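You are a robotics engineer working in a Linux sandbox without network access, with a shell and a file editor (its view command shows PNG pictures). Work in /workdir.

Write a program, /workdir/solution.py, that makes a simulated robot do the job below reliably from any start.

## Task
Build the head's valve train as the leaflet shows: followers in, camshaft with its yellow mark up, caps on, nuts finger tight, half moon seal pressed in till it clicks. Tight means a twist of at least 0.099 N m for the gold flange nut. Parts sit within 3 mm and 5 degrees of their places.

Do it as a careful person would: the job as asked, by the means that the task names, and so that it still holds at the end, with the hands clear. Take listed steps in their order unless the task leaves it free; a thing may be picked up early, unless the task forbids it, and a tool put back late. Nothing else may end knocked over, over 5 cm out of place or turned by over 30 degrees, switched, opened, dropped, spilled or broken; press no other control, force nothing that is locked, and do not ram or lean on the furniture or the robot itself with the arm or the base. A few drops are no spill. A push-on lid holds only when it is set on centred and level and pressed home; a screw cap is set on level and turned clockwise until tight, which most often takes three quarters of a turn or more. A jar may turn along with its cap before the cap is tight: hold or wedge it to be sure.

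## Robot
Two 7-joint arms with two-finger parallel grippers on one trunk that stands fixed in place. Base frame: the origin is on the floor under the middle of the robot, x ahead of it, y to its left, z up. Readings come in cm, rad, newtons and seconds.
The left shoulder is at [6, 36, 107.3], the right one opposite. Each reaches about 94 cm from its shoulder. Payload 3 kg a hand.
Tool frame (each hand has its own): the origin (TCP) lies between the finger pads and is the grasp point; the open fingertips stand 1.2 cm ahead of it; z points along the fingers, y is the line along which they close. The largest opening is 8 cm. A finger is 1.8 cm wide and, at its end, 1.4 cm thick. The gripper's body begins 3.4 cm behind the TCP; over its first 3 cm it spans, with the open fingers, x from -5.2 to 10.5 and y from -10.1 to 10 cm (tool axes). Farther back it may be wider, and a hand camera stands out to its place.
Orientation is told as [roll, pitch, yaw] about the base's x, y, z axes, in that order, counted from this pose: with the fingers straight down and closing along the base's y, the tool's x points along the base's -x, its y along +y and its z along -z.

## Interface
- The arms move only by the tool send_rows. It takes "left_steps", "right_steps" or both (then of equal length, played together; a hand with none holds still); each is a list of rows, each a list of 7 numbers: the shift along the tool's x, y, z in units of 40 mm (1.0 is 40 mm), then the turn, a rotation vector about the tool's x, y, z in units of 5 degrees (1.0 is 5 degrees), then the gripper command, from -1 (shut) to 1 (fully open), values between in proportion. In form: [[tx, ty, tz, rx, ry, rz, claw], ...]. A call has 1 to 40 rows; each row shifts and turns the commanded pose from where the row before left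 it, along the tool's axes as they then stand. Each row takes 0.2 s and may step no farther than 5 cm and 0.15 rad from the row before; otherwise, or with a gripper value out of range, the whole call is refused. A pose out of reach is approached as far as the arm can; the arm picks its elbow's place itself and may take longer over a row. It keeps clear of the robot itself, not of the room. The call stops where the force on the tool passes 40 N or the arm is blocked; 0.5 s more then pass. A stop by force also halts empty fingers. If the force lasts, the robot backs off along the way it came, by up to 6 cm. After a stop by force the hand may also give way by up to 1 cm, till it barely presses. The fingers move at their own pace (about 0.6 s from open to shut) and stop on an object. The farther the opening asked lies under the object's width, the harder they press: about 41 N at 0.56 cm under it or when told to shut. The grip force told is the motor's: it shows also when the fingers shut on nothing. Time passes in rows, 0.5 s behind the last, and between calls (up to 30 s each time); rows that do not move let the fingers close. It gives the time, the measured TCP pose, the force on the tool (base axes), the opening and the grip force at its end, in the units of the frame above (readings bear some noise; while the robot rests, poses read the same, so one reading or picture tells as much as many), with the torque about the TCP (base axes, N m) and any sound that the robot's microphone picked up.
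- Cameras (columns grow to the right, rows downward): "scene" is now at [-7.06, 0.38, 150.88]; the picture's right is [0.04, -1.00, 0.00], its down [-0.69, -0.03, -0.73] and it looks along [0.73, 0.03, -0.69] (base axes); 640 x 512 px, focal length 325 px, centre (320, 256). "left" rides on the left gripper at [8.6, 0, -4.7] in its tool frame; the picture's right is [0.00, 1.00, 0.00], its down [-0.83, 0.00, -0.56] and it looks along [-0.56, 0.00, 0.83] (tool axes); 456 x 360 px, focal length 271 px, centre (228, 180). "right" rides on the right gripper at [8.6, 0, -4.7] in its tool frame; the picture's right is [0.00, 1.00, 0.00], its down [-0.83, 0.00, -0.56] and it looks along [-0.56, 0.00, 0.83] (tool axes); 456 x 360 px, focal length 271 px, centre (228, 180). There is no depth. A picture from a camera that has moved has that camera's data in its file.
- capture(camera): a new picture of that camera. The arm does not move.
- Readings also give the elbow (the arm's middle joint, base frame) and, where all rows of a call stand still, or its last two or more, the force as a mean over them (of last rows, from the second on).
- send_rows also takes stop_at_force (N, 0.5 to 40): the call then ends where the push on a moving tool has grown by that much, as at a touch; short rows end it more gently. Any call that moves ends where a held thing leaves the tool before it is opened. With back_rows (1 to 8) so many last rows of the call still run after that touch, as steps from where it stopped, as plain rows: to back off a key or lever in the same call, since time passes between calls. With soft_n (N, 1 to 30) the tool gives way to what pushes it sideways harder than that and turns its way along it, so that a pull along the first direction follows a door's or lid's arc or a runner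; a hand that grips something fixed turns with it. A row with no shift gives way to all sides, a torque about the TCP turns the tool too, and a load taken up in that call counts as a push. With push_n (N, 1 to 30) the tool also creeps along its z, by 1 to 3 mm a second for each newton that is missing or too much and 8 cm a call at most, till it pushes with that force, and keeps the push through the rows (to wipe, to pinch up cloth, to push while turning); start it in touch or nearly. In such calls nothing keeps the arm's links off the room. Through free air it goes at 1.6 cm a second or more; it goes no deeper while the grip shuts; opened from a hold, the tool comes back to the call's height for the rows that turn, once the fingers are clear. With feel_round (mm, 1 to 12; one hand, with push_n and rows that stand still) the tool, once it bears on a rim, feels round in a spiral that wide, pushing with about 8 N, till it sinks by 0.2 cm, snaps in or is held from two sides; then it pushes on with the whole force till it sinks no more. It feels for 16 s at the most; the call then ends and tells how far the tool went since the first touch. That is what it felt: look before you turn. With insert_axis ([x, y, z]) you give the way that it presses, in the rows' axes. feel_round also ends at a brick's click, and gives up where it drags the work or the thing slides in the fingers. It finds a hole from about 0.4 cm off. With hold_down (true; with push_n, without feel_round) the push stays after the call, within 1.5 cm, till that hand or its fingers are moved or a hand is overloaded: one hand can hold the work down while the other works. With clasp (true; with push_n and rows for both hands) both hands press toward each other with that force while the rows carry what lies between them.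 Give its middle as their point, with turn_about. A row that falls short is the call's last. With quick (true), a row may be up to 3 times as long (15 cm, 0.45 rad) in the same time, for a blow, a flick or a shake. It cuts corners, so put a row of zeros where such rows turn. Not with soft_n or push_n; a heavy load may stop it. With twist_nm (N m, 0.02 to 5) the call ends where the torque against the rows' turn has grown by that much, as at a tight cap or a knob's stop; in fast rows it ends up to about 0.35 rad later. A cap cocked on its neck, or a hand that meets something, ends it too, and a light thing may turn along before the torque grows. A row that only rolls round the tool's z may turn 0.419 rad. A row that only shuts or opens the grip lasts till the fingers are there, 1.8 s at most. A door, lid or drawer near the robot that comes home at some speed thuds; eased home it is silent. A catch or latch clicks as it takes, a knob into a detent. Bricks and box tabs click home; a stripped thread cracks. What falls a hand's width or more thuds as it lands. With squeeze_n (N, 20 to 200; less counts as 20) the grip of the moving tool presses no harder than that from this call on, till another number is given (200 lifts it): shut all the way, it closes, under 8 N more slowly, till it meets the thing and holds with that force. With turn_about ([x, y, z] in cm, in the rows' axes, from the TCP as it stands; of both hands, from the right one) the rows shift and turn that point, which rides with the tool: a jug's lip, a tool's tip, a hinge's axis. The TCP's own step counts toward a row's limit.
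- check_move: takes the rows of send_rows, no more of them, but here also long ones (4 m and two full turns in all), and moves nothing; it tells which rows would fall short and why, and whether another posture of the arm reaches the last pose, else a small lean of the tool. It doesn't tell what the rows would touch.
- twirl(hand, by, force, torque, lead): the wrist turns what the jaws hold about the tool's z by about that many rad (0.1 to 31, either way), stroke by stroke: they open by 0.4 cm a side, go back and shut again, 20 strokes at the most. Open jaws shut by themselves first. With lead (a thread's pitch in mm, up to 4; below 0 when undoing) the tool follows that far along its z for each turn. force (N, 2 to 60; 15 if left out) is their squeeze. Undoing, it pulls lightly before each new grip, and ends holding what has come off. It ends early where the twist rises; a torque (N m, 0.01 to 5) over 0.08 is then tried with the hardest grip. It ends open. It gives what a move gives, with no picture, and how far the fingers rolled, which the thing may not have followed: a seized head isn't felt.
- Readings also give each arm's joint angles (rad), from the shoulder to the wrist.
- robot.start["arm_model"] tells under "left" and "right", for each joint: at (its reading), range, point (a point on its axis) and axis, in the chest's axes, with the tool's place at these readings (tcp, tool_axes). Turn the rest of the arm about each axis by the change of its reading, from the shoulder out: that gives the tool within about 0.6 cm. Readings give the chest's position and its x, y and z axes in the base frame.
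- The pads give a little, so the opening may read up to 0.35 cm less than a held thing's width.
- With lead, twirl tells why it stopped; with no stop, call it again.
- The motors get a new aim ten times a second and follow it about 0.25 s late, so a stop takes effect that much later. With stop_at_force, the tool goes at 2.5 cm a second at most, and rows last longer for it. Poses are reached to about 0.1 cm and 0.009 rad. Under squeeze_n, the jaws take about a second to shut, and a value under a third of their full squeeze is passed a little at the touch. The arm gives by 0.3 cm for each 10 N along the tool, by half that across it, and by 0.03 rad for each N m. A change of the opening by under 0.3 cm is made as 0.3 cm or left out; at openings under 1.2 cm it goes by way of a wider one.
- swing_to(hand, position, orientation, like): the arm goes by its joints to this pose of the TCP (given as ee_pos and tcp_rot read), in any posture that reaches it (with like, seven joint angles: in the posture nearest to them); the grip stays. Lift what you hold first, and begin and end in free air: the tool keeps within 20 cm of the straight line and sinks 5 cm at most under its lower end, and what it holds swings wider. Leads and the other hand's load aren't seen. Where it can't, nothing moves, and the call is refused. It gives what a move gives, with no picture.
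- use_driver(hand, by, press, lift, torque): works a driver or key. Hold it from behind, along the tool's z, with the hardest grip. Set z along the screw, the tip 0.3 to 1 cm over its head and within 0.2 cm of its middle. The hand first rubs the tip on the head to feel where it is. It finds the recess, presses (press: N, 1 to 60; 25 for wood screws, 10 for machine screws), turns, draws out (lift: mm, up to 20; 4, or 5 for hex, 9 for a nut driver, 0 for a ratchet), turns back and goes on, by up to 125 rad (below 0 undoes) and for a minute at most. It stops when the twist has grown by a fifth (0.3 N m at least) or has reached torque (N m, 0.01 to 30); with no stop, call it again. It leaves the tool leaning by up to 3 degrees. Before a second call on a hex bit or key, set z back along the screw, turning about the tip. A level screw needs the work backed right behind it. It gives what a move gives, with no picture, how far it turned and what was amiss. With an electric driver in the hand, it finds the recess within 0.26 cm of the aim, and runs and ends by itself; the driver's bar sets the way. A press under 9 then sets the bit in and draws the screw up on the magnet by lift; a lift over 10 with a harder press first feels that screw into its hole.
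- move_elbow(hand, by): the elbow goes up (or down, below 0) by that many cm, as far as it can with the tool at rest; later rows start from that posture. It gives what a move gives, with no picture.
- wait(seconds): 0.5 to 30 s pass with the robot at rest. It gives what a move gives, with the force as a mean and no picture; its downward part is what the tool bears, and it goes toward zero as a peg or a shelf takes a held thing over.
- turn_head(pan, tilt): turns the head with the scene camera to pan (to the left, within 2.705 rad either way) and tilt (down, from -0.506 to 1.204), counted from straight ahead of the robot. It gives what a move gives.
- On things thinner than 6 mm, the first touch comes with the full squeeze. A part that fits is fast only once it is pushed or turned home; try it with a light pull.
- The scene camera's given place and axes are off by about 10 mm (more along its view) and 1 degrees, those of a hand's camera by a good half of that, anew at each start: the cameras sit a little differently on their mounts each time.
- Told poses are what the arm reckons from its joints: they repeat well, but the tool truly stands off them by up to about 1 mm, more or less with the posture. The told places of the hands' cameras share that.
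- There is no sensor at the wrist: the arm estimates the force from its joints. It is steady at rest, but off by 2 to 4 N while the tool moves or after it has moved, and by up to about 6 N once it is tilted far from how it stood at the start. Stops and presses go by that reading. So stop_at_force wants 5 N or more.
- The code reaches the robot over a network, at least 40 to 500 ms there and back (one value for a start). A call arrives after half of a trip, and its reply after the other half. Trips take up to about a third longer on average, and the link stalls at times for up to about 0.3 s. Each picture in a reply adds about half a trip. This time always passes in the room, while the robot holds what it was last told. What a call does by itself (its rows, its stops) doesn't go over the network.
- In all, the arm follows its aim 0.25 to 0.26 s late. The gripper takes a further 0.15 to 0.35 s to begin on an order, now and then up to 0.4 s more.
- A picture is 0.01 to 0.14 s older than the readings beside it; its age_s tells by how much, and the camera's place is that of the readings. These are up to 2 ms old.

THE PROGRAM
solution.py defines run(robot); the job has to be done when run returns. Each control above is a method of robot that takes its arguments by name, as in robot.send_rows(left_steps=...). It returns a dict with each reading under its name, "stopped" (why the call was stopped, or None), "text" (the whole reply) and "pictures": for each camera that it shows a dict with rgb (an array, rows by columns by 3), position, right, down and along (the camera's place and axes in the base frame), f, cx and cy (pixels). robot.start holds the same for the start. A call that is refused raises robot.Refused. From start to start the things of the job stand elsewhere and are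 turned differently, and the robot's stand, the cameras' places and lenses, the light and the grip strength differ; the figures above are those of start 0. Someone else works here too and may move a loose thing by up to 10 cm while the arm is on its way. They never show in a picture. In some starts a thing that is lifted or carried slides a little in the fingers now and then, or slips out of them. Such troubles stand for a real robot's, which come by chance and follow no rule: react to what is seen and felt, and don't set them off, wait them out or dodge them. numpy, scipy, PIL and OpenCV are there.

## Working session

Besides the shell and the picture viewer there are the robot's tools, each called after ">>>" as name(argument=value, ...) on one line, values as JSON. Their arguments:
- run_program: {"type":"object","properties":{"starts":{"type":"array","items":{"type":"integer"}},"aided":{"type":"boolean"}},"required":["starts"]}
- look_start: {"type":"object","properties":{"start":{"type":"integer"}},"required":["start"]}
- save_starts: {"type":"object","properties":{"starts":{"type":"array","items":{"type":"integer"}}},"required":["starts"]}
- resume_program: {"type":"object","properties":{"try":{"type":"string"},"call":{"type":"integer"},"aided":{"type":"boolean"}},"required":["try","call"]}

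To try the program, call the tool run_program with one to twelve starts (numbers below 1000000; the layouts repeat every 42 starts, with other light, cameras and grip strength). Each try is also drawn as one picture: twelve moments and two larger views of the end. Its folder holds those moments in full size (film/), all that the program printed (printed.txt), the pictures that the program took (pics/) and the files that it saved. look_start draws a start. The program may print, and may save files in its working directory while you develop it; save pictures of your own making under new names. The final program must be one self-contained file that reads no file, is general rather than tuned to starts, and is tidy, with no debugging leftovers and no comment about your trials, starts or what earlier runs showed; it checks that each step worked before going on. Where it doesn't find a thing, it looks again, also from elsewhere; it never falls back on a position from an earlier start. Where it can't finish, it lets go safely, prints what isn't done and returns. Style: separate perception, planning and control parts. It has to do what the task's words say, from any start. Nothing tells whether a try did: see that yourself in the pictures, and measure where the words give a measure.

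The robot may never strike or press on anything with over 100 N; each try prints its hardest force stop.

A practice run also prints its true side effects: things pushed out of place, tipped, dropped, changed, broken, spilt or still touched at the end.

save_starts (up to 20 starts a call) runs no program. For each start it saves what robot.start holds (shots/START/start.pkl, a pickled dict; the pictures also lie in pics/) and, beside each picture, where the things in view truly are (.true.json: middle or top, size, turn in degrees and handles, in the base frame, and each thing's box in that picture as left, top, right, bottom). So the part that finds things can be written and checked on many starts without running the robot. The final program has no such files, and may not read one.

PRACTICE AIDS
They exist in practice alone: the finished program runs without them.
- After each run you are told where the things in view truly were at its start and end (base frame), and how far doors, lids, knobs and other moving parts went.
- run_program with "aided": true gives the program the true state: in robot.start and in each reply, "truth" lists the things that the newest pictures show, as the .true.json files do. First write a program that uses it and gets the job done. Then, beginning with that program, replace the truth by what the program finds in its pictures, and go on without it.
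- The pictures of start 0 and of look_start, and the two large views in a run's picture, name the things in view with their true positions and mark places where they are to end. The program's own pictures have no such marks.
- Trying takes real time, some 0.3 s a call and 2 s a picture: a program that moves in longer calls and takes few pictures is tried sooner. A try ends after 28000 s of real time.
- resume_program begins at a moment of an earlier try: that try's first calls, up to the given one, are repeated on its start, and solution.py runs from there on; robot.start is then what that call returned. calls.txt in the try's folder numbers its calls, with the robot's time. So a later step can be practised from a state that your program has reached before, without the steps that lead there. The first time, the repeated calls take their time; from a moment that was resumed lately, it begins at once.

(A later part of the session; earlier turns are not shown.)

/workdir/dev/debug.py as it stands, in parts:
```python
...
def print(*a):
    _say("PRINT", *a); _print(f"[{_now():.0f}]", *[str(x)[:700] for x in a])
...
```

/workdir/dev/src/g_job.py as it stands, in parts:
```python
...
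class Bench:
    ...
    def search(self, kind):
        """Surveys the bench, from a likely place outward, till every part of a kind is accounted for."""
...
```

>>> run_program(starts=[12,0,1,4,6,7,9,13,15,16,17,20], aided=true)

```text
start 12: the program ran to its end; ended at 1470 s after 420 calls; force stops 0; side effects: none; picture: runs/041_start12/film.png
truly, at the start (base frame, cm): cam follower middle [62.4, 27.2, 74.3], turned -93.0 degrees; cam follower middle [62.0, 21.0, 74.3], turned -93.0 degrees; cam follower middle [68.3, 26.9, 74.3], turned -93.0 degrees; cam follower middle [68.0, 20.7, 74.3], turned -93.0 degrees; cam follower middle [74.3, 26.5, 74.3], turned -93.0 degrees; cam follower middle [74.0, 20.3, 74.3], turned -93.0 degrees; new camshaft middle [64.6, -0.4, 76.2], turned -84.0 degrees; cam cap middle [74.6, -27.5, 73.8], turned 5.0 degrees; cam cap middle [79.2, -27.1, 73.8], turned 5.0 degrees; cam cap middle [83.8, -26.7, 73.8], turned 5.0 degrees; gold flange nut middle [65.0, -23.9, 73.3], turned -85.0 degrees; gold flange nut middle [65.5, -28.4, 73.3], turned -85.0 degrees; gold flange nut middle [65.9, -32.9, 73.3], turned -85.0 degrees; gold flange nut middle [69.6, -23.5, 73.3], turned -85.0 degrees; gold flange nut middle [70.0, -28.0, 73.3], turned -85.0 degrees; gold flange nut middle [70.5, -32.5, 73.3], turned -85.0 degrees
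truly, at the end (base frame, cm): cam follower middle [62.4, 27.2, 74.3], turned -93.0 degrees; cam follower middle [62.0, 21.0, 74.3], turned -93.0 degrees; cam follower middle [68.3, 26.9, 74.3], turned -93.0 degrees; cam follower middle [68.0, 20.7, 74.3], turned -93.0 degrees; cam follower middle [74.3, 26.5, 74.3], turned -93.0 degrees; cam follower middle [74.0, 20.3, 74.3], turned -93.0 degrees; new camshaft middle [79.5, -2.3, 84.0], turned -90.0 degrees; cam cap middle [74.6, -27.5, 73.8], turned 5.0 degrees; cam cap middle [79.2, -27.1, 73.8], turned 5.0 degrees; cam cap middle [83.8, -26.7, 73.8], turned 5.0 degrees; gold flange nut middle [65.9, -32.9, 73.3], turned -85.0 degrees; gold flange nut middle [70.0, -28.0, 73.3], turned -85.0 degrees; gold flange nut middle [70.5, -32.5, 73.3], turned -85.0 degrees; half moon seal middle [90.2, -26.0, 73.7], turned -85.0 degrees; black boot middle [62.3, -49.5, 74.6], turned -90.0 degrees
[148] forced drop
[892] the part left the fingers
[955] the camshaft's mark is not up
[1269] forced drop
[1470] forced drop
[1470] stopped: DEV: cpu
[1470] not done: 6 x follower
[1470] not done: 1 x camshaft
[1470] not done: 3 x cap
[1470] not done: 6 x nut
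[1470] not done: 1 x seal

start 0: the program ran to its end; ended at 1960 s after 437 calls; force stops 0; side effects: none; picture: runs/041_start0/film.png
truly, at the start (base frame, cm): cam follower middle [65.1, 27.5, 74.3], turned -95.0 degrees; cam follower middle [64.6, 21.3, 74.3], turned -95.0 degrees; cam follower middle [71.1, 26.9, 74.3], turned -95.0 degrees; cam follower middle [70.5, 20.8, 74.3], turned -95.0 degrees; cam follower middle [77.1, 26.4, 74.3], turned -95.0 degrees; cam follower middle [76.5, 20.2, 74.3], turned -95.0 degrees; new camshaft middle [64.5, -1.0, 76.2], turned -90.0 degrees; cam cap middle [70.5, -27.6, 73.8], turned -2.0 degrees; cam cap middle [75.1, -27.8, 73.8], turned -2.0 degrees; cam cap middle [79.7, -27.9, 73.8], turned -2.0 degrees; gold flange nut middle [61.4, -22.9, 73.3], turned -92.0 degrees; gold flange nut middle [61.3, -27.4, 73.3], turned -92.0 degrees; gold flange nut middle [61.2, -31.9, 73.3], turned -92.0 degrees; gold flange nut middle [66.0, -23.0, 73.3], turned -92.0 degrees; gold flange nut middle [65.9, -27.5, 73.3], turned -92.0 degrees; gold flange nut middle [65.8, -32.0, 73.3], turned -92.0 degrees
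truly, at the end (base frame, cm): cam follower middle [65.1, 27.5, 74.3], turned -95.0 degrees; cam follower middle [64.6, 21.3, 74.3], turned -95.0 degrees; cam follower middle [71.1, 26.9, 74.3], turned -95.0 degrees; cam follower middle [70.5, 20.8, 74.3], turned -95.0 degrees; cam follower middle [77.1, 26.4, 74.3], turned -95.0 degrees; cam follower middle [76.5, 20.2, 74.3], turned -95.0 degrees; new camshaft middle [57.3, -3.6, 74.2], turned -60.0 degrees; cam cap middle [70.5, -27.6, 73.8], turned -2.0 degrees; cam cap middle [75.1, -27.8, 73.8], turned -2.0 degrees; cam cap middle [79.7, -27.9, 73.8], turned -2.0 degrees; gold flange nut middle [61.4, -22.9, 73.3], turned -92.0 degrees; gold flange nut middle [61.3, -27.4, 73.3], turned -92.0 degrees; gold flange nut middle [61.2, -31.9, 73.3], turned -92.0 degrees; gold flange nut middle [66.0, -23.0, 73.3], turned -92.0 degrees; gold flange nut middle [65.9, -27.5, 73.3], turned -92.0 degrees; gold flange nut middle [65.8, -32.0, 73.3], turned -92.0 degrees
[152] forced drop
[264] forced drop
[648] forced drop
[1925] stopped: DEV: not recovered
[1960] not done: 6 x follower
[1960] not done: 1 x camshaft
[1960] not done: 3 x cap
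[1960] not done: 6 x nut
[1960] not done: 1 x seal

start 1: the program ran to its end; ended at 1325 s after 245 calls; force stops 0; side effects: none; picture: runs/041_start1/film.png
truly, at the start (base frame, cm): cam follower middle [62.9, 28.1, 74.3], turned -95.0 degrees; cam follower middle [62.4, 21.9, 74.3], turned -95.0 degrees; cam follower middle [68.8, 27.6, 74.3], turned -95.0 degrees; cam follower middle [68.3, 21.4, 74.3], turned -95.0 degrees; cam follower middle [74.8, 27.1, 74.3], turned -95.0 degrees; cam follower middle [74.3, 20.9, 74.3], turned -95.0 degrees; new camshaft middle [64.8, -0.2, 76.2], turned -88.0 degrees; cam cap middle [69.8, -27.8, 73.8], turned 3.0 degrees; cam cap middle [74.4, -27.5, 73.8], turned 3.0 degrees; cam cap middle [79.0, -27.2, 73.8], turned 3.0 degrees; gold flange nut middle [60.3, -23.8, 73.3], turned -87.0 degrees; gold flange nut middle [60.6, -28.3, 73.3], turned -87.0 degrees; gold flange nut middle [60.9, -32.8, 73.3], turned -87.0 degrees; gold flange nut middle [64.9, -23.6, 73.3], turned -87.0 degrees; gold flange nut middle [65.2, -28.1, 73.3], turned -87.0 degrees; gold flange nut middle [65.5, -32.6, 73.3], turned -87.0 degrees
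truly, at the end (base frame, cm): cam follower middle [62.9, 28.1, 74.3], turned -95.0 degrees; cam follower middle [62.4, 21.9, 74.3], turned -95.0 degrees; cam follower middle [68.8, 27.6, 74.3], turned -95.0 degrees; cam follower middle [68.3, 21.4, 74.3], turned -95.0 degrees; cam follower middle [74.8, 27.1, 74.3], turned -95.0 degrees; cam follower middle [74.3, 20.9, 74.3], turned -95.0 degrees; new camshaft middle [60.6, -0.3, 75.1], turned -60.0 degrees; cam cap middle [69.8, -27.8, 73.8], turned 3.0 degrees; cam cap middle [74.4, -27.5, 73.8], turned 3.0 degrees; cam cap middle [79.0, -27.2, 73.8], turned 3.0 degrees; gold flange nut middle [60.3, -23.8, 73.3], turned -87.0 degrees; gold flange nut middle [60.6, -28.3, 73.3], turned -87.0 degrees; gold flange nut middle [60.9, -32.8, 73.3], turned -87.0 degrees; gold flange nut middle [64.9, -23.6, 73.3], turned -87.0 degrees; gold flange nut middle [65.2, -28.1, 73.3], turned -87.0 degrees; gold flange nut middle [65.5, -32.6, 73.3], turned -87.0 degrees
[174] forced drop
[1295] stopped: DEV: not recovered
[1324] not done: 6 x follower
[1324] not done: 1 x camshaft
[1324] not done: 3 x cap
[1324] not done: 6 x nut
[1324] not done: 1 x seal

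start 4: the program ran to its end; ended at 1965 s after 413 calls; force stops 0; side effects: none; picture: runs/041_start4/film.png
truly, at the start (base frame, cm): cam follower middle [66.1, 27.2, 74.3], turned -84.0 degrees; cam follower middle [66.7, 21.0, 74.3], turned -84.0 degrees; cam follower middle [72.1, 27.8, 74.3], turned -84.0 degrees; cam follower middle [72.7, 21.6, 74.3], turned -84.0 degrees; cam follower middle [78.0, 28.4, 74.3], turned -84.0 degrees; cam follower middle [78.6, 22.2, 74.3], turned -84.0 degrees; new camshaft middle [61.9, -0.2, 76.2], turned -91.0 degrees; cam cap middle [70.3, -26.1, 73.8], turned 3.0 degrees; cam cap middle [74.9, -25.9, 73.8], turned 3.0 degrees; cam cap middle [79.5, -25.6, 73.8], turned 3.0 degrees; gold flange nut middle [60.9, -22.2, 73.3], turned -87.0 degrees; gold flange nut middle [61.1, -26.6, 73.3], turned -87.0 degrees; gold flange nut middle [61.4, -31.1, 73.3], turned -87.0 degrees; gold flange nut middle [65.5, -21.9, 73.3], turned -87.0 degrees; gold flange nut middle [65.7, -26.4, 73.3], turned -87.0 degrees; gold flange nut middle [66.0, -30.9, 73.3], turned -87.0 degrees
truly, at the end (base frame, cm): cam follower middle [66.1, 27.2, 74.3], turned -84.0 degrees; cam follower middle [66.7, 21.0, 74.3], turned -84.0 degrees; cam follower middle [72.1, 27.8, 74.3], turned -84.0 degrees; cam follower middle [72.7, 21.6, 74.3], turned -84.0 degrees; cam follower middle [78.0, 28.4, 74.3], turned -84.0 degrees; cam follower middle [78.6, 22.2, 74.3], turned -84.0 degrees; new camshaft middle [61.9, 0.0, 76.2], turned -89.0 degrees; cam cap middle [70.3, -26.1, 73.8], turned 3.0 degrees; cam cap middle [74.9, -25.9, 73.8], turned 3.0 degrees; cam cap middle [79.5, -25.6, 73.8], turned 3.0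 degrees; gold flange nut middle [60.9, -22.2, 73.3], turned -87.0 degrees; gold flange nut middle [61.1, -26.6, 73.3], turned -87.0 degrees; gold flange nut middle [61.4, -31.1, 73.3], turned -87.0 degrees; gold flange nut middle [65.5, -21.9, 73.3], turned -87.0 degrees; gold flange nut middle [65.7, -26.4, 73.3], turned -87.0 degrees; gold flange nut middle [66.0, -30.9, 73.3], turned -87.0 degrees
[163] forced drop
[400] forced drop
[1965] forced drop
[1965] stopped: DEV: cpu
[1965] not done: 6 x follower
[1965] not done: 1 x camshaft
[1965] not done: 3 x cap
[1965] not done: 6 x nut
[1965] not done: 1 x seal

start 6: the program ran to its end; ended at 1707 s after 376 calls; force stops 0; side effects: none; picture: runs/041_start6/film.png
truly, at the start (base frame, cm): cam follower middle [71.2, 15.2, 74.3], turned -85.0 degrees; cam follower middle [71.7, 9.1, 74.3], turned -85.0 degrees; cam follower middle [77.1, 15.8, 74.3], turned -85.0 degrees; cam follower middle [77.7, 9.6, 74.3], turned -85.0 degrees; cam follower middle [83.1, 16.3, 74.3], turned -85.0 degrees; cam follower middle [83.7, 10.2, 74.3], turned -85.0 degrees; new camshaft middle [61.7, -11.6, 76.2], turned -89.0 degrees; cam cap middle [72.3, -36.8, 73.8], turned 2.0 degrees; cam cap middle [76.9, -36.6, 73.8], turned 2.0 degrees; cam cap middle [81.5, -36.4, 73.8], turned 2.0 degrees; gold flange nut middle [63.0, -32.6, 73.3], turned -88.0 degrees; gold flange nut middle [63.2, -37.1, 73.3], turned -88.0 degrees; gold flange nut middle [63.3, -41.6, 73.3], turned -88.0 degrees; gold flange nut middle [67.6, -32.5, 73.3], turned -88.0 degrees; gold flange nut middle [67.7, -37.0, 73.3], turned -88.0 degrees; gold flange nut middle [67.9, -41.5, 73.3], turned -88.0 degrees
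truly, at the end (base frame, cm): cam follower middle [71.2, 15.2, 74.3], turned -85.0 degrees; cam follower middle [71.7, 9.1, 74.3], turned -85.0 degrees; cam follower middle [77.1, 15.8, 74.3], turned -85.0 degrees; cam follower middle [77.7, 9.6, 74.3], turned -85.0 degrees; cam follower middle [83.1, 16.3, 74.3], turned -85.0 degrees; cam follower middle [83.7, 10.2, 74.3], turned -85.0 degrees; new camshaft middle [70.5, -12.0, 74.6], turned -86.0 degrees; cam cap middle [72.3, -36.8, 73.8], turned 2.0 degrees; cam cap middle [76.9, -36.6, 73.8], turned 2.0 degrees; cam cap middle [81.5, -36.4, 73.8], turned 2.0 degrees; gold flange nut middle [63.0, -32.6, 73.3], turned -88.0 degrees; gold flange nut middle [63.2, -37.1, 73.3], turned -88.0 degrees; gold flange nut middle [63.3, -41.6, 73.3], turned -88.0 degrees; gold flange nut middle [67.6, -32.5, 73.3], turned -88.0 degrees; gold flange nut middle [67.7, -37.0, 73.3], turned -88.0 degrees; gold flange nut middle [67.9, -41.5, 73.3], turned -88.0 degrees
[165] forced drop
[452] forced drop
[1671] stopped: DEV: not recovered
[1707] not done: 6 x follower
[1707] not done: 1 x camshaft
[1707] not done: 3 x cap
[1707] not done: 6 x nut
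[1707] not done: 1 x seal

start 7: the program ran to its end; ended at 1749 s after 388 calls; force stops 0; side effects: none; picture: runs/041_start7/film.png
truly, at the start (base frame, cm): cam follower middle [64.3, 35.8, 74.3], turned -86.0 degrees; cam follower middle [64.7, 29.6, 74.3], turned -86.0 degrees; cam follower middle [70.3, 36.2, 74.3], turned -86.0 degrees; cam follower middle [70.7, 30.0, 74.3], turned -86.0 degrees; cam follower middle [76.3, 36.6, 74.3], turned -86.0 degrees; cam follower middle [76.7, 30.4, 74.3], turned -86.0 degrees; new camshaft middle [64.1, 7.4, 76.2], turned -87.0 degrees; cam cap middle [68.9, -17.1, 73.8], turned -1.0 degrees; cam cap middle [73.5, -17.2, 73.8], turned -1.0 degrees; cam cap middle [78.1, -17.2, 73.8], turned -1.0 degrees; gold flange nut middle [59.8, -12.5, 73.3], turned -91.0 degrees; gold flange nut middle [59.7, -17.0, 73.3], turned -91.0 degrees; gold flange nut middle [59.7, -21.5, 73.3], turned -91.0 degrees; gold flange nut middle [64.4, -12.6, 73.3], turned -91.0 degrees; gold flange nut middle [64.3, -17.1, 73.3], turned -91.0 degrees; gold flange nut middle [64.3, -21.6, 73.3], turned -91.0 degrees
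truly, at the end (base frame, cm): cam follower middle [64.3, 35.8, 74.3], turned -86.0 degrees; cam follower middle [64.7, 29.6, 74.3], turned -86.0 degrees; cam follower middle [70.3, 36.2, 74.3], turned -86.0 degrees; cam follower middle [70.7, 30.0, 74.3], turned -86.0 degrees; cam follower middle [76.3, 36.6, 74.3], turned -86.0 degrees; cam follower middle [76.7, 30.4, 74.3], turned -86.0 degrees; new camshaft middle [64.2, 10.2, 75.9], turned 92.0 degrees; cam cap middle [68.9, -17.1, 73.8], turned -1.0 degrees; cam cap middle [73.5, -17.2, 73.8], turned -1.0 degrees; cam cap middle [78.1, -17.2, 73.8], turned -1.0 degrees; gold flange nut middle [59.8, -12.5, 73.3], turned -91.0 degrees; gold flange nut middle [59.7, -17.0, 73.3], turned -91.0 degrees; gold flange nut middle [64.4, -12.6, 73.3], turned -91.0 degrees; gold flange nut middle [64.3, -17.1, 73.3], turned -91.0 degrees; gold flange nut middle [64.3, -21.6, 73.3], turned -91.0 degrees; half moon seal middle [84.6, -17.3, 73.7], turned -91.0 degrees
[229] forced drop
[329] forced drop
[1081] forced drop
[1740] the fingers did not get the camshaft properly
[1740] stopped: DEV: cpu
[1748] not done: 6 x follower
[1748] not done: 1 x camshaft
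[1748] not done: 3 x cap
[1748] not done: 6 x nut
[1748] not done: 1 x seal

start 9: the program ran to its end; ended at 1639 s after 358 calls; force stops 0; side effects: none; picture: runs/041_start9/film.png
truly, at the start (base frame, cm): cam follower middle [67.9, 27.8, 74.3], turned -98.0 degrees; cam follower middle [67.1, 21.6, 74.3], turned -98.0 degrees; cam follower middle [73.9, 27.0, 74.3], turned -98.0 degrees; cam follower middle [73.0, 20.8, 74.3], turned -98.0 degrees; cam follower middle [79.8, 26.1, 74.3], turned -98.0 degrees; cam follower middle [78.9, 20.0, 74.3], turned -98.0 degrees; new camshaft middle [63.8, -0.9, 76.2], turned -82.0 degrees; cam cap middle [71.7, -26.8, 73.8], turned 2.0 degrees; cam cap middle [76.3, -26.7, 73.8], turned 2.0 degrees; cam cap middle [80.9, -26.6, 73.8], turned 2.0 degrees; gold flange nut middle [62.4, -22.6, 73.3], turned -88.0 degrees; gold flange nut middle [62.5, -27.1, 73.3], turned -88.0 degrees; gold flange nut middle [62.6, -31.6, 73.3], turned -88.0 degrees; gold flange nut middle [67.0, -22.5, 73.3], turned -88.0 degrees; gold flange nut middle [67.1, -27.0, 73.3], turned -88.0 degrees; gold flange nut middle [67.2, -31.5, 73.3], turned -88.0 degrees
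truly, at the end (base frame, cm): cam follower middle [67.9, 27.8, 74.3], turned -98.0 degrees; cam follower middle [67.1, 21.6, 74.3], turned -98.0 degrees; cam follower middle [73.9, 27.0, 74.3], turned -98.0 degrees; cam follower middle [73.0, 20.8, 74.3], turned -98.0 degrees; cam follower middle [79.8, 26.1, 74.3], turned -98.0 degrees; cam follower middle [78.9, 20.0, 74.3], turned -98.0 degrees; new camshaft middle [64.2, -0.5, 75.4], turned -89.0 degrees; cam cap middle [71.7, -26.8, 73.8], turned 2.0 degrees; cam cap middle [76.3, -26.7, 73.8], turned 2.0 degrees; cam cap middle [80.9, -26.6, 73.8], turned 2.0 degrees; gold flange nut middle [62.4, -22.6, 73.3], turned -88.0 degrees; gold flange nut middle [62.5, -27.1, 73.3], turned -88.0 degrees; gold flange nut middle [67.0, -22.5, 73.3], turned -88.0 degrees; gold flange nut middle [67.1, -27.0, 73.3], turned -88.0 degrees; gold flange nut middle [67.2, -31.5, 73.3], turned -88.0 degrees; half moon seal middle [87.4, -26.4, 73.7], turned -88.0 degrees
[149] forced drop
[339] forced drop
[1632] the camshaft is not where it was
[1632] stopped: DEV: cpu
[1639] not done: 6 x follower
[1639] not done: 1 x camshaft
[1639] not done: 3 x cap
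[1639] not done: 6 x nut
[1639] not done: 1 x seal

start 13: the program ran to its end; ended at 1832 s after 403 calls; force stops 0; side effects: none; picture: runs/041_start13/film.png
truly, at the start (base frame, cm): cam follower middle [64.5, 25.9, 74.3], turned -87.0 degrees; cam follower middle [64.8, 19.7, 74.3], turned -87.0 degrees; cam follower middle [70.5, 26.2, 74.3], turned -87.0 degrees; cam follower middle [70.8, 20.0, 74.3], turned -87.0 degrees; cam follower middle [76.5, 26.5, 74.3], turned -87.0 degrees; cam follower middle [76.7, 20.3, 74.3], turned -87.0 degrees; new camshaft middle [64.2, -1.3, 76.2], turned -94.0 degrees; cam cap middle [71.9, -26.0, 73.8], turned -4.0 degrees; cam cap middle [76.5, -26.3, 73.8], turned -4.0 degrees; cam cap middle [81.0, -26.6, 73.8], turned -4.0 degrees; gold flange nut middle [63.0, -20.9, 73.3], turned -94.0 degrees; gold flange nut middle [62.7, -25.4, 73.3], turned -94.0 degrees; gold flange nut middle [62.4, -29.9, 73.3], turned -94.0 degrees; gold flange nut middle [67.6, -21.2, 73.3], turned -94.0 degrees; gold flange nut middle [67.3, -25.7, 73.3], turned -94.0 degrees; gold flange nut middle [67.0, -30.2, 73.3], turned -94.0 degrees
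truly, at the end (base frame, cm): cam follower middle [64.5, 25.9, 74.3], turned -87.0 degrees; cam follower middle [64.8, 19.7, 74.3], turned -87.0 degrees; cam follower middle [70.5, 26.2, 74.3], turned -87.0 degrees; cam follower middle [70.8, 20.0, 74.3], turned -87.0 degrees; cam follower middle [76.5, 26.5, 74.3], turned -87.0 degrees; cam follower middle [76.7, 20.3, 74.3], turned -87.0 degrees; new camshaft middle [67.8, -2.0, 74.5], turned -91.0 degrees; cam cap middle [71.9, -26.0, 73.8], turned -4.0 degrees; cam cap middle [76.5, -26.3, 73.8], turned -4.0 degrees; cam cap middle [81.0, -26.6, 73.8], turned -4.0 degrees; gold flange nut middle [63.0, -20.9, 73.3], turned -94.0 degrees; gold flange nut middle [62.7, -25.4, 73.3], turned -94.0 degrees; gold flange nut middle [62.4, -29.9, 73.3], turned -94.0 degrees; gold flange nut middle [67.6, -21.2, 73.3], turned -94.0 degrees; gold flange nut middle [67.3, -25.7, 73.3], turned -94.0 degrees; gold flange nut middle [67.0, -30.2, 73.3], turned -94.0 degrees
[159] forced drop
[333] forced drop
[439] forced drop
[1825] the camshaft is not where it was
[1825] stopped: DEV: cpu
[1832] not done: 6 x follower
[1832] not done: 1 x camshaft
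[1832] not done: 3 x cap
[1832] not done: 6 x nut
[1832] not done: 1 x seal

start 15: the program ran to its end; ended at 1386 s after 261 calls; force stops 0; side effects: none; picture: runs/041_start15/film.png
truly, at the start (base frame, cm): cam follower middle [61.3, 23.9, 74.3], turned -86.0 degrees; cam follower middle [61.7, 17.7, 74.3], turned -86.0 degrees; cam follower middle [67.2, 24.3, 74.3], turned -86.0 degrees; cam follower middle [67.7, 18.1, 74.3], turned -86.0 degrees; cam follower middle [73.2, 24.7, 74.3], turned -86.0 degrees; cam follower middle [73.7, 18.6, 74.3], turned -86.0 degrees; new camshaft middle [61.4, -2.5, 76.2], turned -92.0 degrees; cam cap middle [70.2, -27.6, 73.8], turned -4.0 degrees; cam cap middle [74.8, -27.9, 73.8], turned -4.0 degrees; cam cap middle [79.3, -28.2, 73.8], turned -4.0 degrees; gold flange nut middle [61.3, -22.6, 73.3], turned -94.0 degrees; gold flange nut middle [61.0, -27.0, 73.3], turned -94.0 degrees; gold flange nut middle [60.7, -31.5, 73.3], turned -94.0 degrees; gold flange nut middle [65.8, -22.8, 73.3], turned -94.0 degrees; gold flange nut middle [65.6, -27.3, 73.3], turned -94.0 degrees; gold flange nut middle [65.3, -31.8, 73.3], turned -94.0 degrees
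truly, at the end (base frame, cm): cam follower middle [61.3, 23.9, 74.3], turned -86.0 degrees; cam follower middle [61.7, 17.7, 74.3], turned -86.0 degrees; cam follower middle [67.2, 24.3, 74.3], turned -86.0 degrees; cam follower middle [67.7, 18.1, 74.3], turned -86.0 degrees; cam follower middle [73.2, 24.7, 74.3], turned -86.0 degrees; cam follower middle [73.7, 18.6, 74.3], turned -86.0 degrees; new camshaft middle [68.0, -1.9, 74.5], turned -86.0 degrees; cam cap middle [70.2, -27.6, 73.8], turned -4.0 degrees; cam cap middle [74.8, -27.9, 73.8], turned -4.0 degrees; cam cap middle [79.3, -28.2, 73.8], turned -4.0 degrees; gold flange nut middle [61.3, -22.6, 73.3], turned -94.0 degrees; gold flange nut middle [65.8, -22.8, 73.3], turned -94.0 degrees; gold flange nut middle [65.6, -27.3, 73.3], turned -94.0 degrees; gold flange nut middle [65.3, -31.8, 73.3], turned -94.0 degrees; half moon seal middle [85.8, -28.6, 73.7], turned -94.0 degrees; black boot middle [62.3, -49.5, 74.6], turned -90.0 degrees
[181] forced drop
[1350] stopped: DEV: not recovered
[1386] not done: 6 x follower
[1386] not done: 1 x camshaft
[1386] not done: 3 x cap
[1386] not done: 6 x nut
[1386] not done: 1 x seal

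start 16: the program ran to its end; ended at 1741 s after 397 calls; force stops 1, the hardest at 40 N; side effects: none; picture: runs/041_start16/film.png
truly, at the start (base frame, cm): cam follower middle [57.7, -10.5, 74.3], turned -78.0 degrees; cam follower middle [59.0, -16.6, 74.3], turned -78.0 degrees; cam follower middle [63.6, -9.3, 74.3], turned -78.0 degrees; cam follower middle [64.9, -15.3, 74.3], turned -78.0 degrees; cam follower middle [69.5, -8.0, 74.3], turned -78.0 degrees; cam follower middle [70.7, -14.1, 74.3], turned -78.0 degrees; new camshaft middle [49.5, -37.4, 76.2], turned -95.0 degrees; cam cap middle [56.5, -61.8, 73.8], turned -1.0 degrees; cam cap middle [61.1, -61.8, 73.8], turned -1.0 degrees; cam cap middle [65.7, -61.9, 73.8], turned -1.0 degrees; gold flange nut middle [47.4, -57.1, 73.3], turned -91.0 degrees; gold flange nut middle [47.3, -61.6, 73.3], turned -91.0 degrees; gold flange nut middle [47.2, -66.1, 73.3], turned -91.0 degrees; gold flange nut middle [52.0, -57.2, 73.3], turned -91.0 degrees; gold flange nut middle [51.9, -61.7, 73.3], turned -91.0 degrees; gold flange nut middle [51.8, -66.2, 73.3], turned -91.0 degrees
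truly, at the end (base frame, cm): cam follower middle [57.7, -10.5, 74.3], turned -78.0 degrees; cam follower middle [59.0, -16.6, 74.3], turned -78.0 degrees; cam follower middle [63.6, -9.3, 74.3], turned -78.0 degrees; cam follower middle [64.9, -15.3, 74.3], turned -78.0 degrees; cam follower middle [69.5, -8.0, 74.3], turned -78.0 degrees; cam follower middle [70.7, -14.1, 74.3], turned -78.0 degrees; new camshaft middle [49.0, -37.4, 76.2], turned -93.0 degrees; cam cap middle [56.5, -61.8, 73.8], turned -1.0 degrees; cam cap middle [61.1, -61.8, 73.8], turned -1.0 degrees; cam cap middle [65.7, -61.9, 73.8], turned -1.0 degrees; gold flange nut middle [47.4, -57.1, 73.3], turned -91.0 degrees; gold flange nut middle [47.3, -61.6, 73.3], turned -91.0 degrees; gold flange nut middle [47.2, -66.1, 73.3], turned -91.0 degrees; gold flange nut middle [52.0, -57.2, 73.3], turned -91.0 degrees; gold flange nut middle [51.9, -61.7, 73.3], turned -91.0 degrees; gold flange nut middle [51.8, -66.2, 73.3], turned -91.0 degrees
[186] forced drop
[1737] the fingers did not get the camshaft properly
[1737] stopped: DEV: cpu
[1741] not done: 6 x follower
[1741] not done: 1 x camshaft
[1741] not done: 3 x cap
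[1741] not done: 6 x nut
[1741] not done: 1 x seal

start 17: the program ran to its end; ended at 1803 s after 388 calls; force stops 0; side effects: none; picture: runs/041_start17/film.png
truly, at the start (base frame, cm): cam follower middle [70.7, 26.7, 74.3], turned -85.0 degrees; cam follower middle [71.3, 20.5, 74.3], turned -85.0 degrees; cam follower middle [76.7, 27.3, 74.3], turned -85.0 degrees; cam follower middle [77.3, 21.1, 74.3], turned -85.0 degrees; cam follower middle [82.7, 27.8, 74.3], turned -85.0 degrees; cam follower middle [83.3, 21.7, 74.3], turned -85.0 degrees; new camshaft middle [62.7, -2.2, 76.2], turned -84.0 degrees; cam cap middle [69.4, -27.8, 73.8], turned 3.0 degrees; cam cap middle [74.0, -27.5, 73.8], turned 3.0 degrees; cam cap middle [78.5, -27.3, 73.8], turned 3.0 degrees; gold flange nut middle [59.9, -23.9, 73.3], turned -87.0 degrees; gold flange nut middle [60.2, -28.4, 73.3], turned -87.0 degrees; gold flange nut middle [60.4, -32.8, 73.3], turned -87.0 degrees; gold flange nut middle [64.5, -23.6, 73.3], turned -87.0 degrees; gold flange nut middle [64.8, -28.1, 73.3], turned -87.0 degrees; gold flange nut middle [65.0, -32.6, 73.3], turned -87.0 degrees
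truly, at the end (base frame, cm): cam follower middle [70.7, 26.7, 74.3], turned -85.0 degrees; cam follower middle [71.3, 20.5, 74.3], turned -85.0 degrees; cam follower middle [76.7, 27.3, 74.3], turned -85.0 degrees; cam follower middle [77.3, 21.1, 74.3], turned -85.0 degrees; cam follower middle [82.7, 27.8, 74.3], turned -85.0 degrees; cam follower middle [83.3, 21.7, 74.3], turned -85.0 degrees; new camshaft middle [79.5, -2.3, 84.0], turned -90.0 degrees; cam cap middle [69.4, -27.8, 73.8], turned 3.0 degrees; cam cap middle [74.0, -27.5, 73.8], turned 3.0 degrees; cam cap middle [78.5, -27.3, 73.8], turned 3.0 degrees; gold flange nut middle [65.0, -32.6, 73.3], turned -87.0 degrees; half moon seal middle [85.0, -26.9, 73.7], turned -87.0 degrees; black boot middle [62.3, -49.5, 74.6], turned -90.0 degrees
[174] forced drop
[297] forced drop
[1096] forced drop

start 20: the program ran to its end; ended at 1646 s after 371 calls; force stops 0; side effects: none; picture: runs/041_start20/film.png
truly, at the start (base frame, cm): cam follower middle [72.1, 6.0, 74.3], turned -92.0 degrees; cam follower middle [71.9, -0.2, 74.3], turned -92.0 degrees; cam follower middle [78.1, 5.7, 74.3], turned -92.0 degrees; cam follower middle [77.9, -0.5, 74.3], turned -92.0 degrees; cam follower middle [84.1, 5.5, 74.3], turned -92.0 degrees; cam follower middle [83.9, -0.7, 74.3], turned -92.0 degrees; new camshaft middle [64.7, -20.8, 76.2], turned -95.0 degrees; cam cap middle [73.2, -45.2, 73.8], turned -3.0 degrees; cam cap middle [77.8, -45.4, 73.8], turned -3.0 degrees; cam cap middle [82.4, -45.6, 73.8], turned -3.0 degrees; gold flange nut middle [64.2, -40.3, 73.3], turned -93.0 degrees; gold flange nut middle [64.0, -44.8, 73.3], turned -93.0 degrees; gold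 flange nut middle [63.8, -49.2, 73.3], turned -93.0 degrees; gold flange nut middle [68.8, -40.5, 73.3], turned -93.0 degrees; gold flange nut middle [68.6, -45.0, 73.3], turned -93.0 degrees; gold flange nut middle [68.4, -49.5, 73.3], turned -93.0 degrees
truly, at the end (base frame, cm): cam follower middle [72.1, 6.0, 74.3], turned -92.0 degrees; cam follower middle [71.9, -0.2, 74.3], turned -92.0 degrees; cam follower middle [78.1, 5.7, 74.3], turned -92.0 degrees; cam follower middle [77.9, -0.5, 74.3], turned -92.0 degrees; cam follower middle [84.1, 5.5, 74.3], turned -92.0 degrees; cam follower middle [83.9, -0.7, 74.3], turned -92.0 degrees; new camshaft middle [66.8, -21.1, 74.5], turned -94.0 degrees; cam cap middle [73.2, -45.2, 73.8], turned -3.0 degrees; cam cap middle [77.8, -45.4, 73.8], turned -3.0 degrees; cam cap middle [82.4, -45.6, 73.8], turned -3.0 degrees; gold flange nut middle [64.2, -40.3, 73.3], turned -93.0 degrees; gold flange nut middle [64.0, -44.8, 73.3], turned -93.0 degrees; gold flange nut middle [63.8, -49.2, 73.3], turned -93.0 degrees; gold flange nut middle [68.8, -40.5, 73.3], turned -93.0 degrees; gold flange nut middle [68.6, -45.0, 73.3], turned -93.0 degrees; gold flange nut middle [68.4, -49.5, 73.3], turned -93.0 degrees
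[184] forced drop
[1129] forced drop
[1639] the camshaft is not where it was
[1639] stopped: DEV: cpu
[1646] not done: 6 x follower
[1646] not done: 1 x camshaft
[1646] not done: 3 x cap
[1646] not done: 6 x nut
[1646] not done: 1 x seal
```

```bash
cd /workdir; cat > dev/csstory.py <<'EOF'
import re,sys,glob
for d in sorted(glob.glob(f'/workdir/runs/{sys.argv[1]}_*')):
    print('==',d.split('/')[-1]); line=''
    for l in open(d+'/log.txt'):
        m=re.match(r'\[ *([\d.]+)\]',l)
        if not m: continue
        t=float(m[1]); f=lambda s:' '.join('%.0f'%float(x) for x in re.findall(r'-?\d+\.\d*',s))
        if 'FORCED' in l:
            print(line); r=re.search(r'at \[(.*?)\] \[(?:\(.new camshaft., \[(.*?)\], (\S+), (\S+)\))?',l)
            line='%.0f at %s -> %s y%s t%s |'%(t,f(r[1]),r[2],r[3] and round(float(r[3])+90),r[4])
        elif '< inspect' in l:
            r=re.search(r'\[(\S+), (.*)\]',l); line+=' i%.2f'%float(r[1])+('(%s)'%f(r[2]) if float(r[1])>.8 else '')
        elif '< measure_cam' in l: line+=' r%.0f'%float(l.split()[-3])
        elif '> move' in l: line+=' M'+('L' if 'w=1.4' in l else 'A')+('!' if 'last=True' in l else '')
        elif 'PRINT' in l and 'forced' not in l and 'not done' not in l: line+=' "%s"'%l.split('PRINT ')[1].strip().replace('the camshaft','CS')[:34]
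    print(line)
EOF
python dev/csstory.py 041 | cut -c1-420
```

```text
== 041_start0
 r-0 MA!
152 at -15 -3 7 -> -14.2, -1.2, -7.9 y-4 t10 | i1.59(-14 0 -8 -4 0 0) r10 MA!
264 at -15 -4 7 -> -13.0, 0.0, -8.2 y12 t174 | i1.28(-13 1 -8 12 2 2) r135 ML r135 r135 r135 r67 r38 r12 MA!
648 at -5 -5 9 -> -22.2, -2.6, -9.9 y30 t165 | i0.00 i0.00 i0.00 i0.00 i0.00 i0.00 i0.00 i0.00 i0.00 i0.00 i0.00 i0.00 i0.00 i0.00 i0.00 i0.00 i0.00 "stopped: DEV: not recovered"
== 041_start1
 r0 MA!
174 at -15 -3 9 -> -18.9, 0.8, -9.0 y30 t30 | i0.55 i0.00 i0.00 i0.00 i0.65 i0.00 i0.00 i0.00 i0.00 i0.00 i0.29 i0.00 i0.00 "stopped: DEV: not recovered"
== 041_start12
 r-0 MA!
148 at -0 -5 9 -> -0.0, -1.4, -0.1 y0 t143 | i0.00 i0.79 i0.00 i0.00 i0.00 i0.00 i0.00 i0.88(0 10 -0 -0 0 0) i0.82(0 10 -0 180 0 0) i1.01(0 0 -0 180 0 0) r135 ML "the part left the fingers" i1.05(0 -0 -0 -0 0 0) "CS's mark is not up" r135 MA r135 r135 r86 r56 r23 r-0 MA!
1269 at -15 -2 3 -> -17.1, 1.2, -8.7 y25 t65 | i1.52(-18 2 -9 25 0 -7) r135 ML r48 r40 r4 MA!
1470 at -0 -5 9 -> -0.0, -1.3, -0.1 y0 t70 | "stopped: DEV: cpu"
== 041_start13
 r0 MA!
159 at -16 -4 5 -> -14.2, -0.5, -8.7 y-15 t21 | i1.35(-14 1 -9 -15 2 -7) r20 ML r16 r-1 MA!
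333 at -16 -4 -0 -> -15.7, -0.5, -7.9 y-2 t0 | i1.41(-16 1 -8 -2 0 0) r0 MA!
439 at -5 -5 9 -> -12.1, 1.9, -9.6 y-5 t4 | i0.88(-13 3 -8 -1 0 0) i0.90(-12 4 -9 -5 2 -1) i0.53 i0.00 i0.00 i0.00 i0.00 i0.66 i0.46 i0.00 i0.00 i0.71 i0.00 i0.00 i0.00 i0.00 i0.00 r-0 ML "CS is not where it was" "stopped: DEV: cpu"
== 041_start15
 r0 MA!
181 at -18 -5 9 -> -11.5, -0.9, -9.5 y4 t135 | i0.00 i0.50 i0.70 i0.00 i0.00 i0.61 i0.00 i0.73 i0.50 i0.00 i0.00 i0.00 i0.00 i0.48 "stopped: DEV: not recovered"
== 041_start16
 r-0 MA!
186 at -8 -5 9 -> -9.6, -1.2, -9.6 y3 t35 | i0.00 i0.00 i0.00 i0.35 i0.47 i0.00 i0.72 i0.61 i0.64 i0.92(-10 0 -9 3 -3 -3) i0.99(-10 0 -9 4 -2 2) i0.55 i0.00 i0.45 i0.73 i0.00 i0.00 i0.00 i0.00 r35 ML r56 ML "the fingers did not get CS properl" "stopped: DEV: cpu"
== 041_start17
 r0 MA!
174 at -17 -5 9 -> -16.7, -0.9, -7.8 y4 t2 | i1.52(-17 0 -8 4 0 0) r-1 MA!
297 at -2 -5 9 -> -4.3, -0.9, 1.0 y-1 t70 | i0.00 i0.46 i0.48 i0.00 i0.82(-4 10 1 179 0 0) i0.00 i0.00 i0.75 i1.52(-4 0 1 -1 0 0) r68 MA r63 r27 r0 MA!
1096 at 0 -5 9 -> 0.0, -1.3, -0.0 y0 t7 | i0.00 i0.00 i0.83(0 9 -0 180 0 0) i0.00 i0.00 i0.00 i0.00 i0.89(-0 10 -0 0 0 0) i1.59(-0 -0 -0 0 -2 -0)
== 041_start20
 r0 MA!
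184 at -15 -3 9 -> -10.6, -0.5, -9.6 y-1 t18 | i0.71 i0.00 i0.00 i0.00 i0.00 i0.65 i0.00 i0.00 i0.00 i0.74 i0.00 i1.01(-11 1 -9 1 -0 -0) r18 ML r22 r0 MA!
1129 at -8 -4 9 -> -11.9, 0.7, -9.6 y-7 t9 | i0.94(-13 2 -9 -4 0 0) i0.00 i0.00 i0.54 i0.00 i1.38(-12 2 -10 -7 -4 -3) r-8 ML "CS is not where it was" "stopped: DEV: cpu"
== 041_start4
 r0 MA!
163 at -9 -3 9 -> -10.7, 0.4, -9.6 y0 t4 | i0.00 i1.42(-11 2 -10 0 -5 -3) r0 ML r15 MA!
400 at -9 -3 9 -> -10.8, 0.6, -9.6 y-1 t23 | i0.00 i0.76 i0.36 i0.00 i0.54 i0.56 i0.00 i0.65 i0.00 i0.85(-11 2 -9 0 -5 1) i0.62 i0.57 i0.63 i0.00 i0.00 i0.00 i0.00 i0.00 i0.00 i0.00 r23 ML r14 MA!
1965 at -18 -2 2 -> -17.7, 1.0, -7.9 y1 t30 | "stopped: DEV: cpu"
== 041_start6
 r0 MA!
165 at -18 -4 9 -> -17.9, -0.4, -7.9 y6 t50 | i1.57(-18 1 -8 6 0 0) r50 MA r82 r34 MA r42 r11 MA!
452 at -13 -4 9 -> -9.0, -1.0, -9.5 y4 t159 | i0.00 i0.00 i0.00 i0.00 i0.55 i0.00 i0.52 i0.56 i0.44 i0.44 i0.00 i0.57 i0.59 i0.00 i0.00 i0.00 "stopped: DEV: not recovered"
== 041_start7
 r-0 MA!
229 at -15 -5 -0 -> -17.1, -1.7, -8.7 y17 t8 | i1.39(-17 -0 -9 17 -3 -7) r-4 MA!
329 at -2 -5 9 -> -4.2, -1.4, 0.9 y0 t45 | i0.00 i0.90(-4 10 1 -180 0 0) i0.00 i0.00 i0.00 i0.00 i0.51 i1.50(-4 0 1 0 2 -0) r46 MA r29 r-0 MA!
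1081 at -0 -5 9 -> 0.0, -1.4, -0.1 y0 t7 | i0.00 i0.00 i0.86(0 10 -0 -180 0 0) i0.00 i0.00 i0.91(0 10 -0 0 0 0) i1.04(0 -0 -0 -180 0 0) r135 MA r135 "the fingers did not get CS properl" "stopped: DEV: cpu"
== 041_start9
 r0 MA!
149 at -15 -3 5 -> -18.7, -0.8, -9.0 y28 t19 | i1.27(-19 0 -9 28 -0 -8) r-17 MA r28 ML r12 MA!
339 at -16 -3 9 -> -15.3, 0.5, -8.6 y1 t136 | i0.71 i0.62 i0.00 i0.00 i0.55 i0.54 i0.59 i0.73 i0.41 i0.59 i0.92(-15 -2 -8 0 5 -4) i0.58 i0.00 i0.00 i0.00 i0.56 "CS is not where it was" "stopped: DEV: cpu"
```

```bash
cd /workdir; ls; ls dev dev/src; wc -l dev/src/*.py; ls runs | tail -30
```

```text
dev
pics
runs
shots
solution.py
start0
summ.py
view
dev:
Q.pkl
all.py
ba0.py
base.py
base2.py
brief.sh
build.sh
cover.py
csstory.py
debug.py
drops.py
e1.py
e10.py
e11.py
e12.py
e13.py
e14.py
e2.py
e3.py
e4.py
e5.py
e6.py
e7.py
e8.py
e9.py
ed.py
landings.pkl
lg.sh
lib.py
meas.py
mont.py
natural.py
pairs.py
plan_test.py
resume.py
sheet.py
show.py
slides.py
src
src_028
src_029
src_032
src_034
src_035
src_037
story.py
tools.py
x_data.py
x_drop.py
x_elbow.py
x_fol.py
x_force.py
x_force2.py
x_force3.py
x_ident.py
x_lobe.py
x_prep.py
x_resume.py
x_skip.py
x_wrist.py

dev/src:
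a_geometry.py
b_things.py
c_perception.py
d_finding.py
e_planning.py
f_control.py
g_job.py
   161 dev/src/a_geometry.py
   175 dev/src/b_things.py
   121 dev/src/c_perception.py
   318 dev/src/d_finding.py
   539 dev/src/e_planning.py
   158 dev/src/f_control.py
   697 dev/src/g_job.py
  2169 total
037_start35
037_start38
037_start6
037_start7
038_start6
039_start100
039_start101
039_start102
039_start84
039_start85
039_start88
039_start93
039_start94
039_start96
039_start97
039_start98
039_start99
040_start96
041_start0
041_start1
041_start12
041_start13
041_start15
041_start16
041_start17
041_start20
041_start4
041_start6
041_start7
041_start9
```

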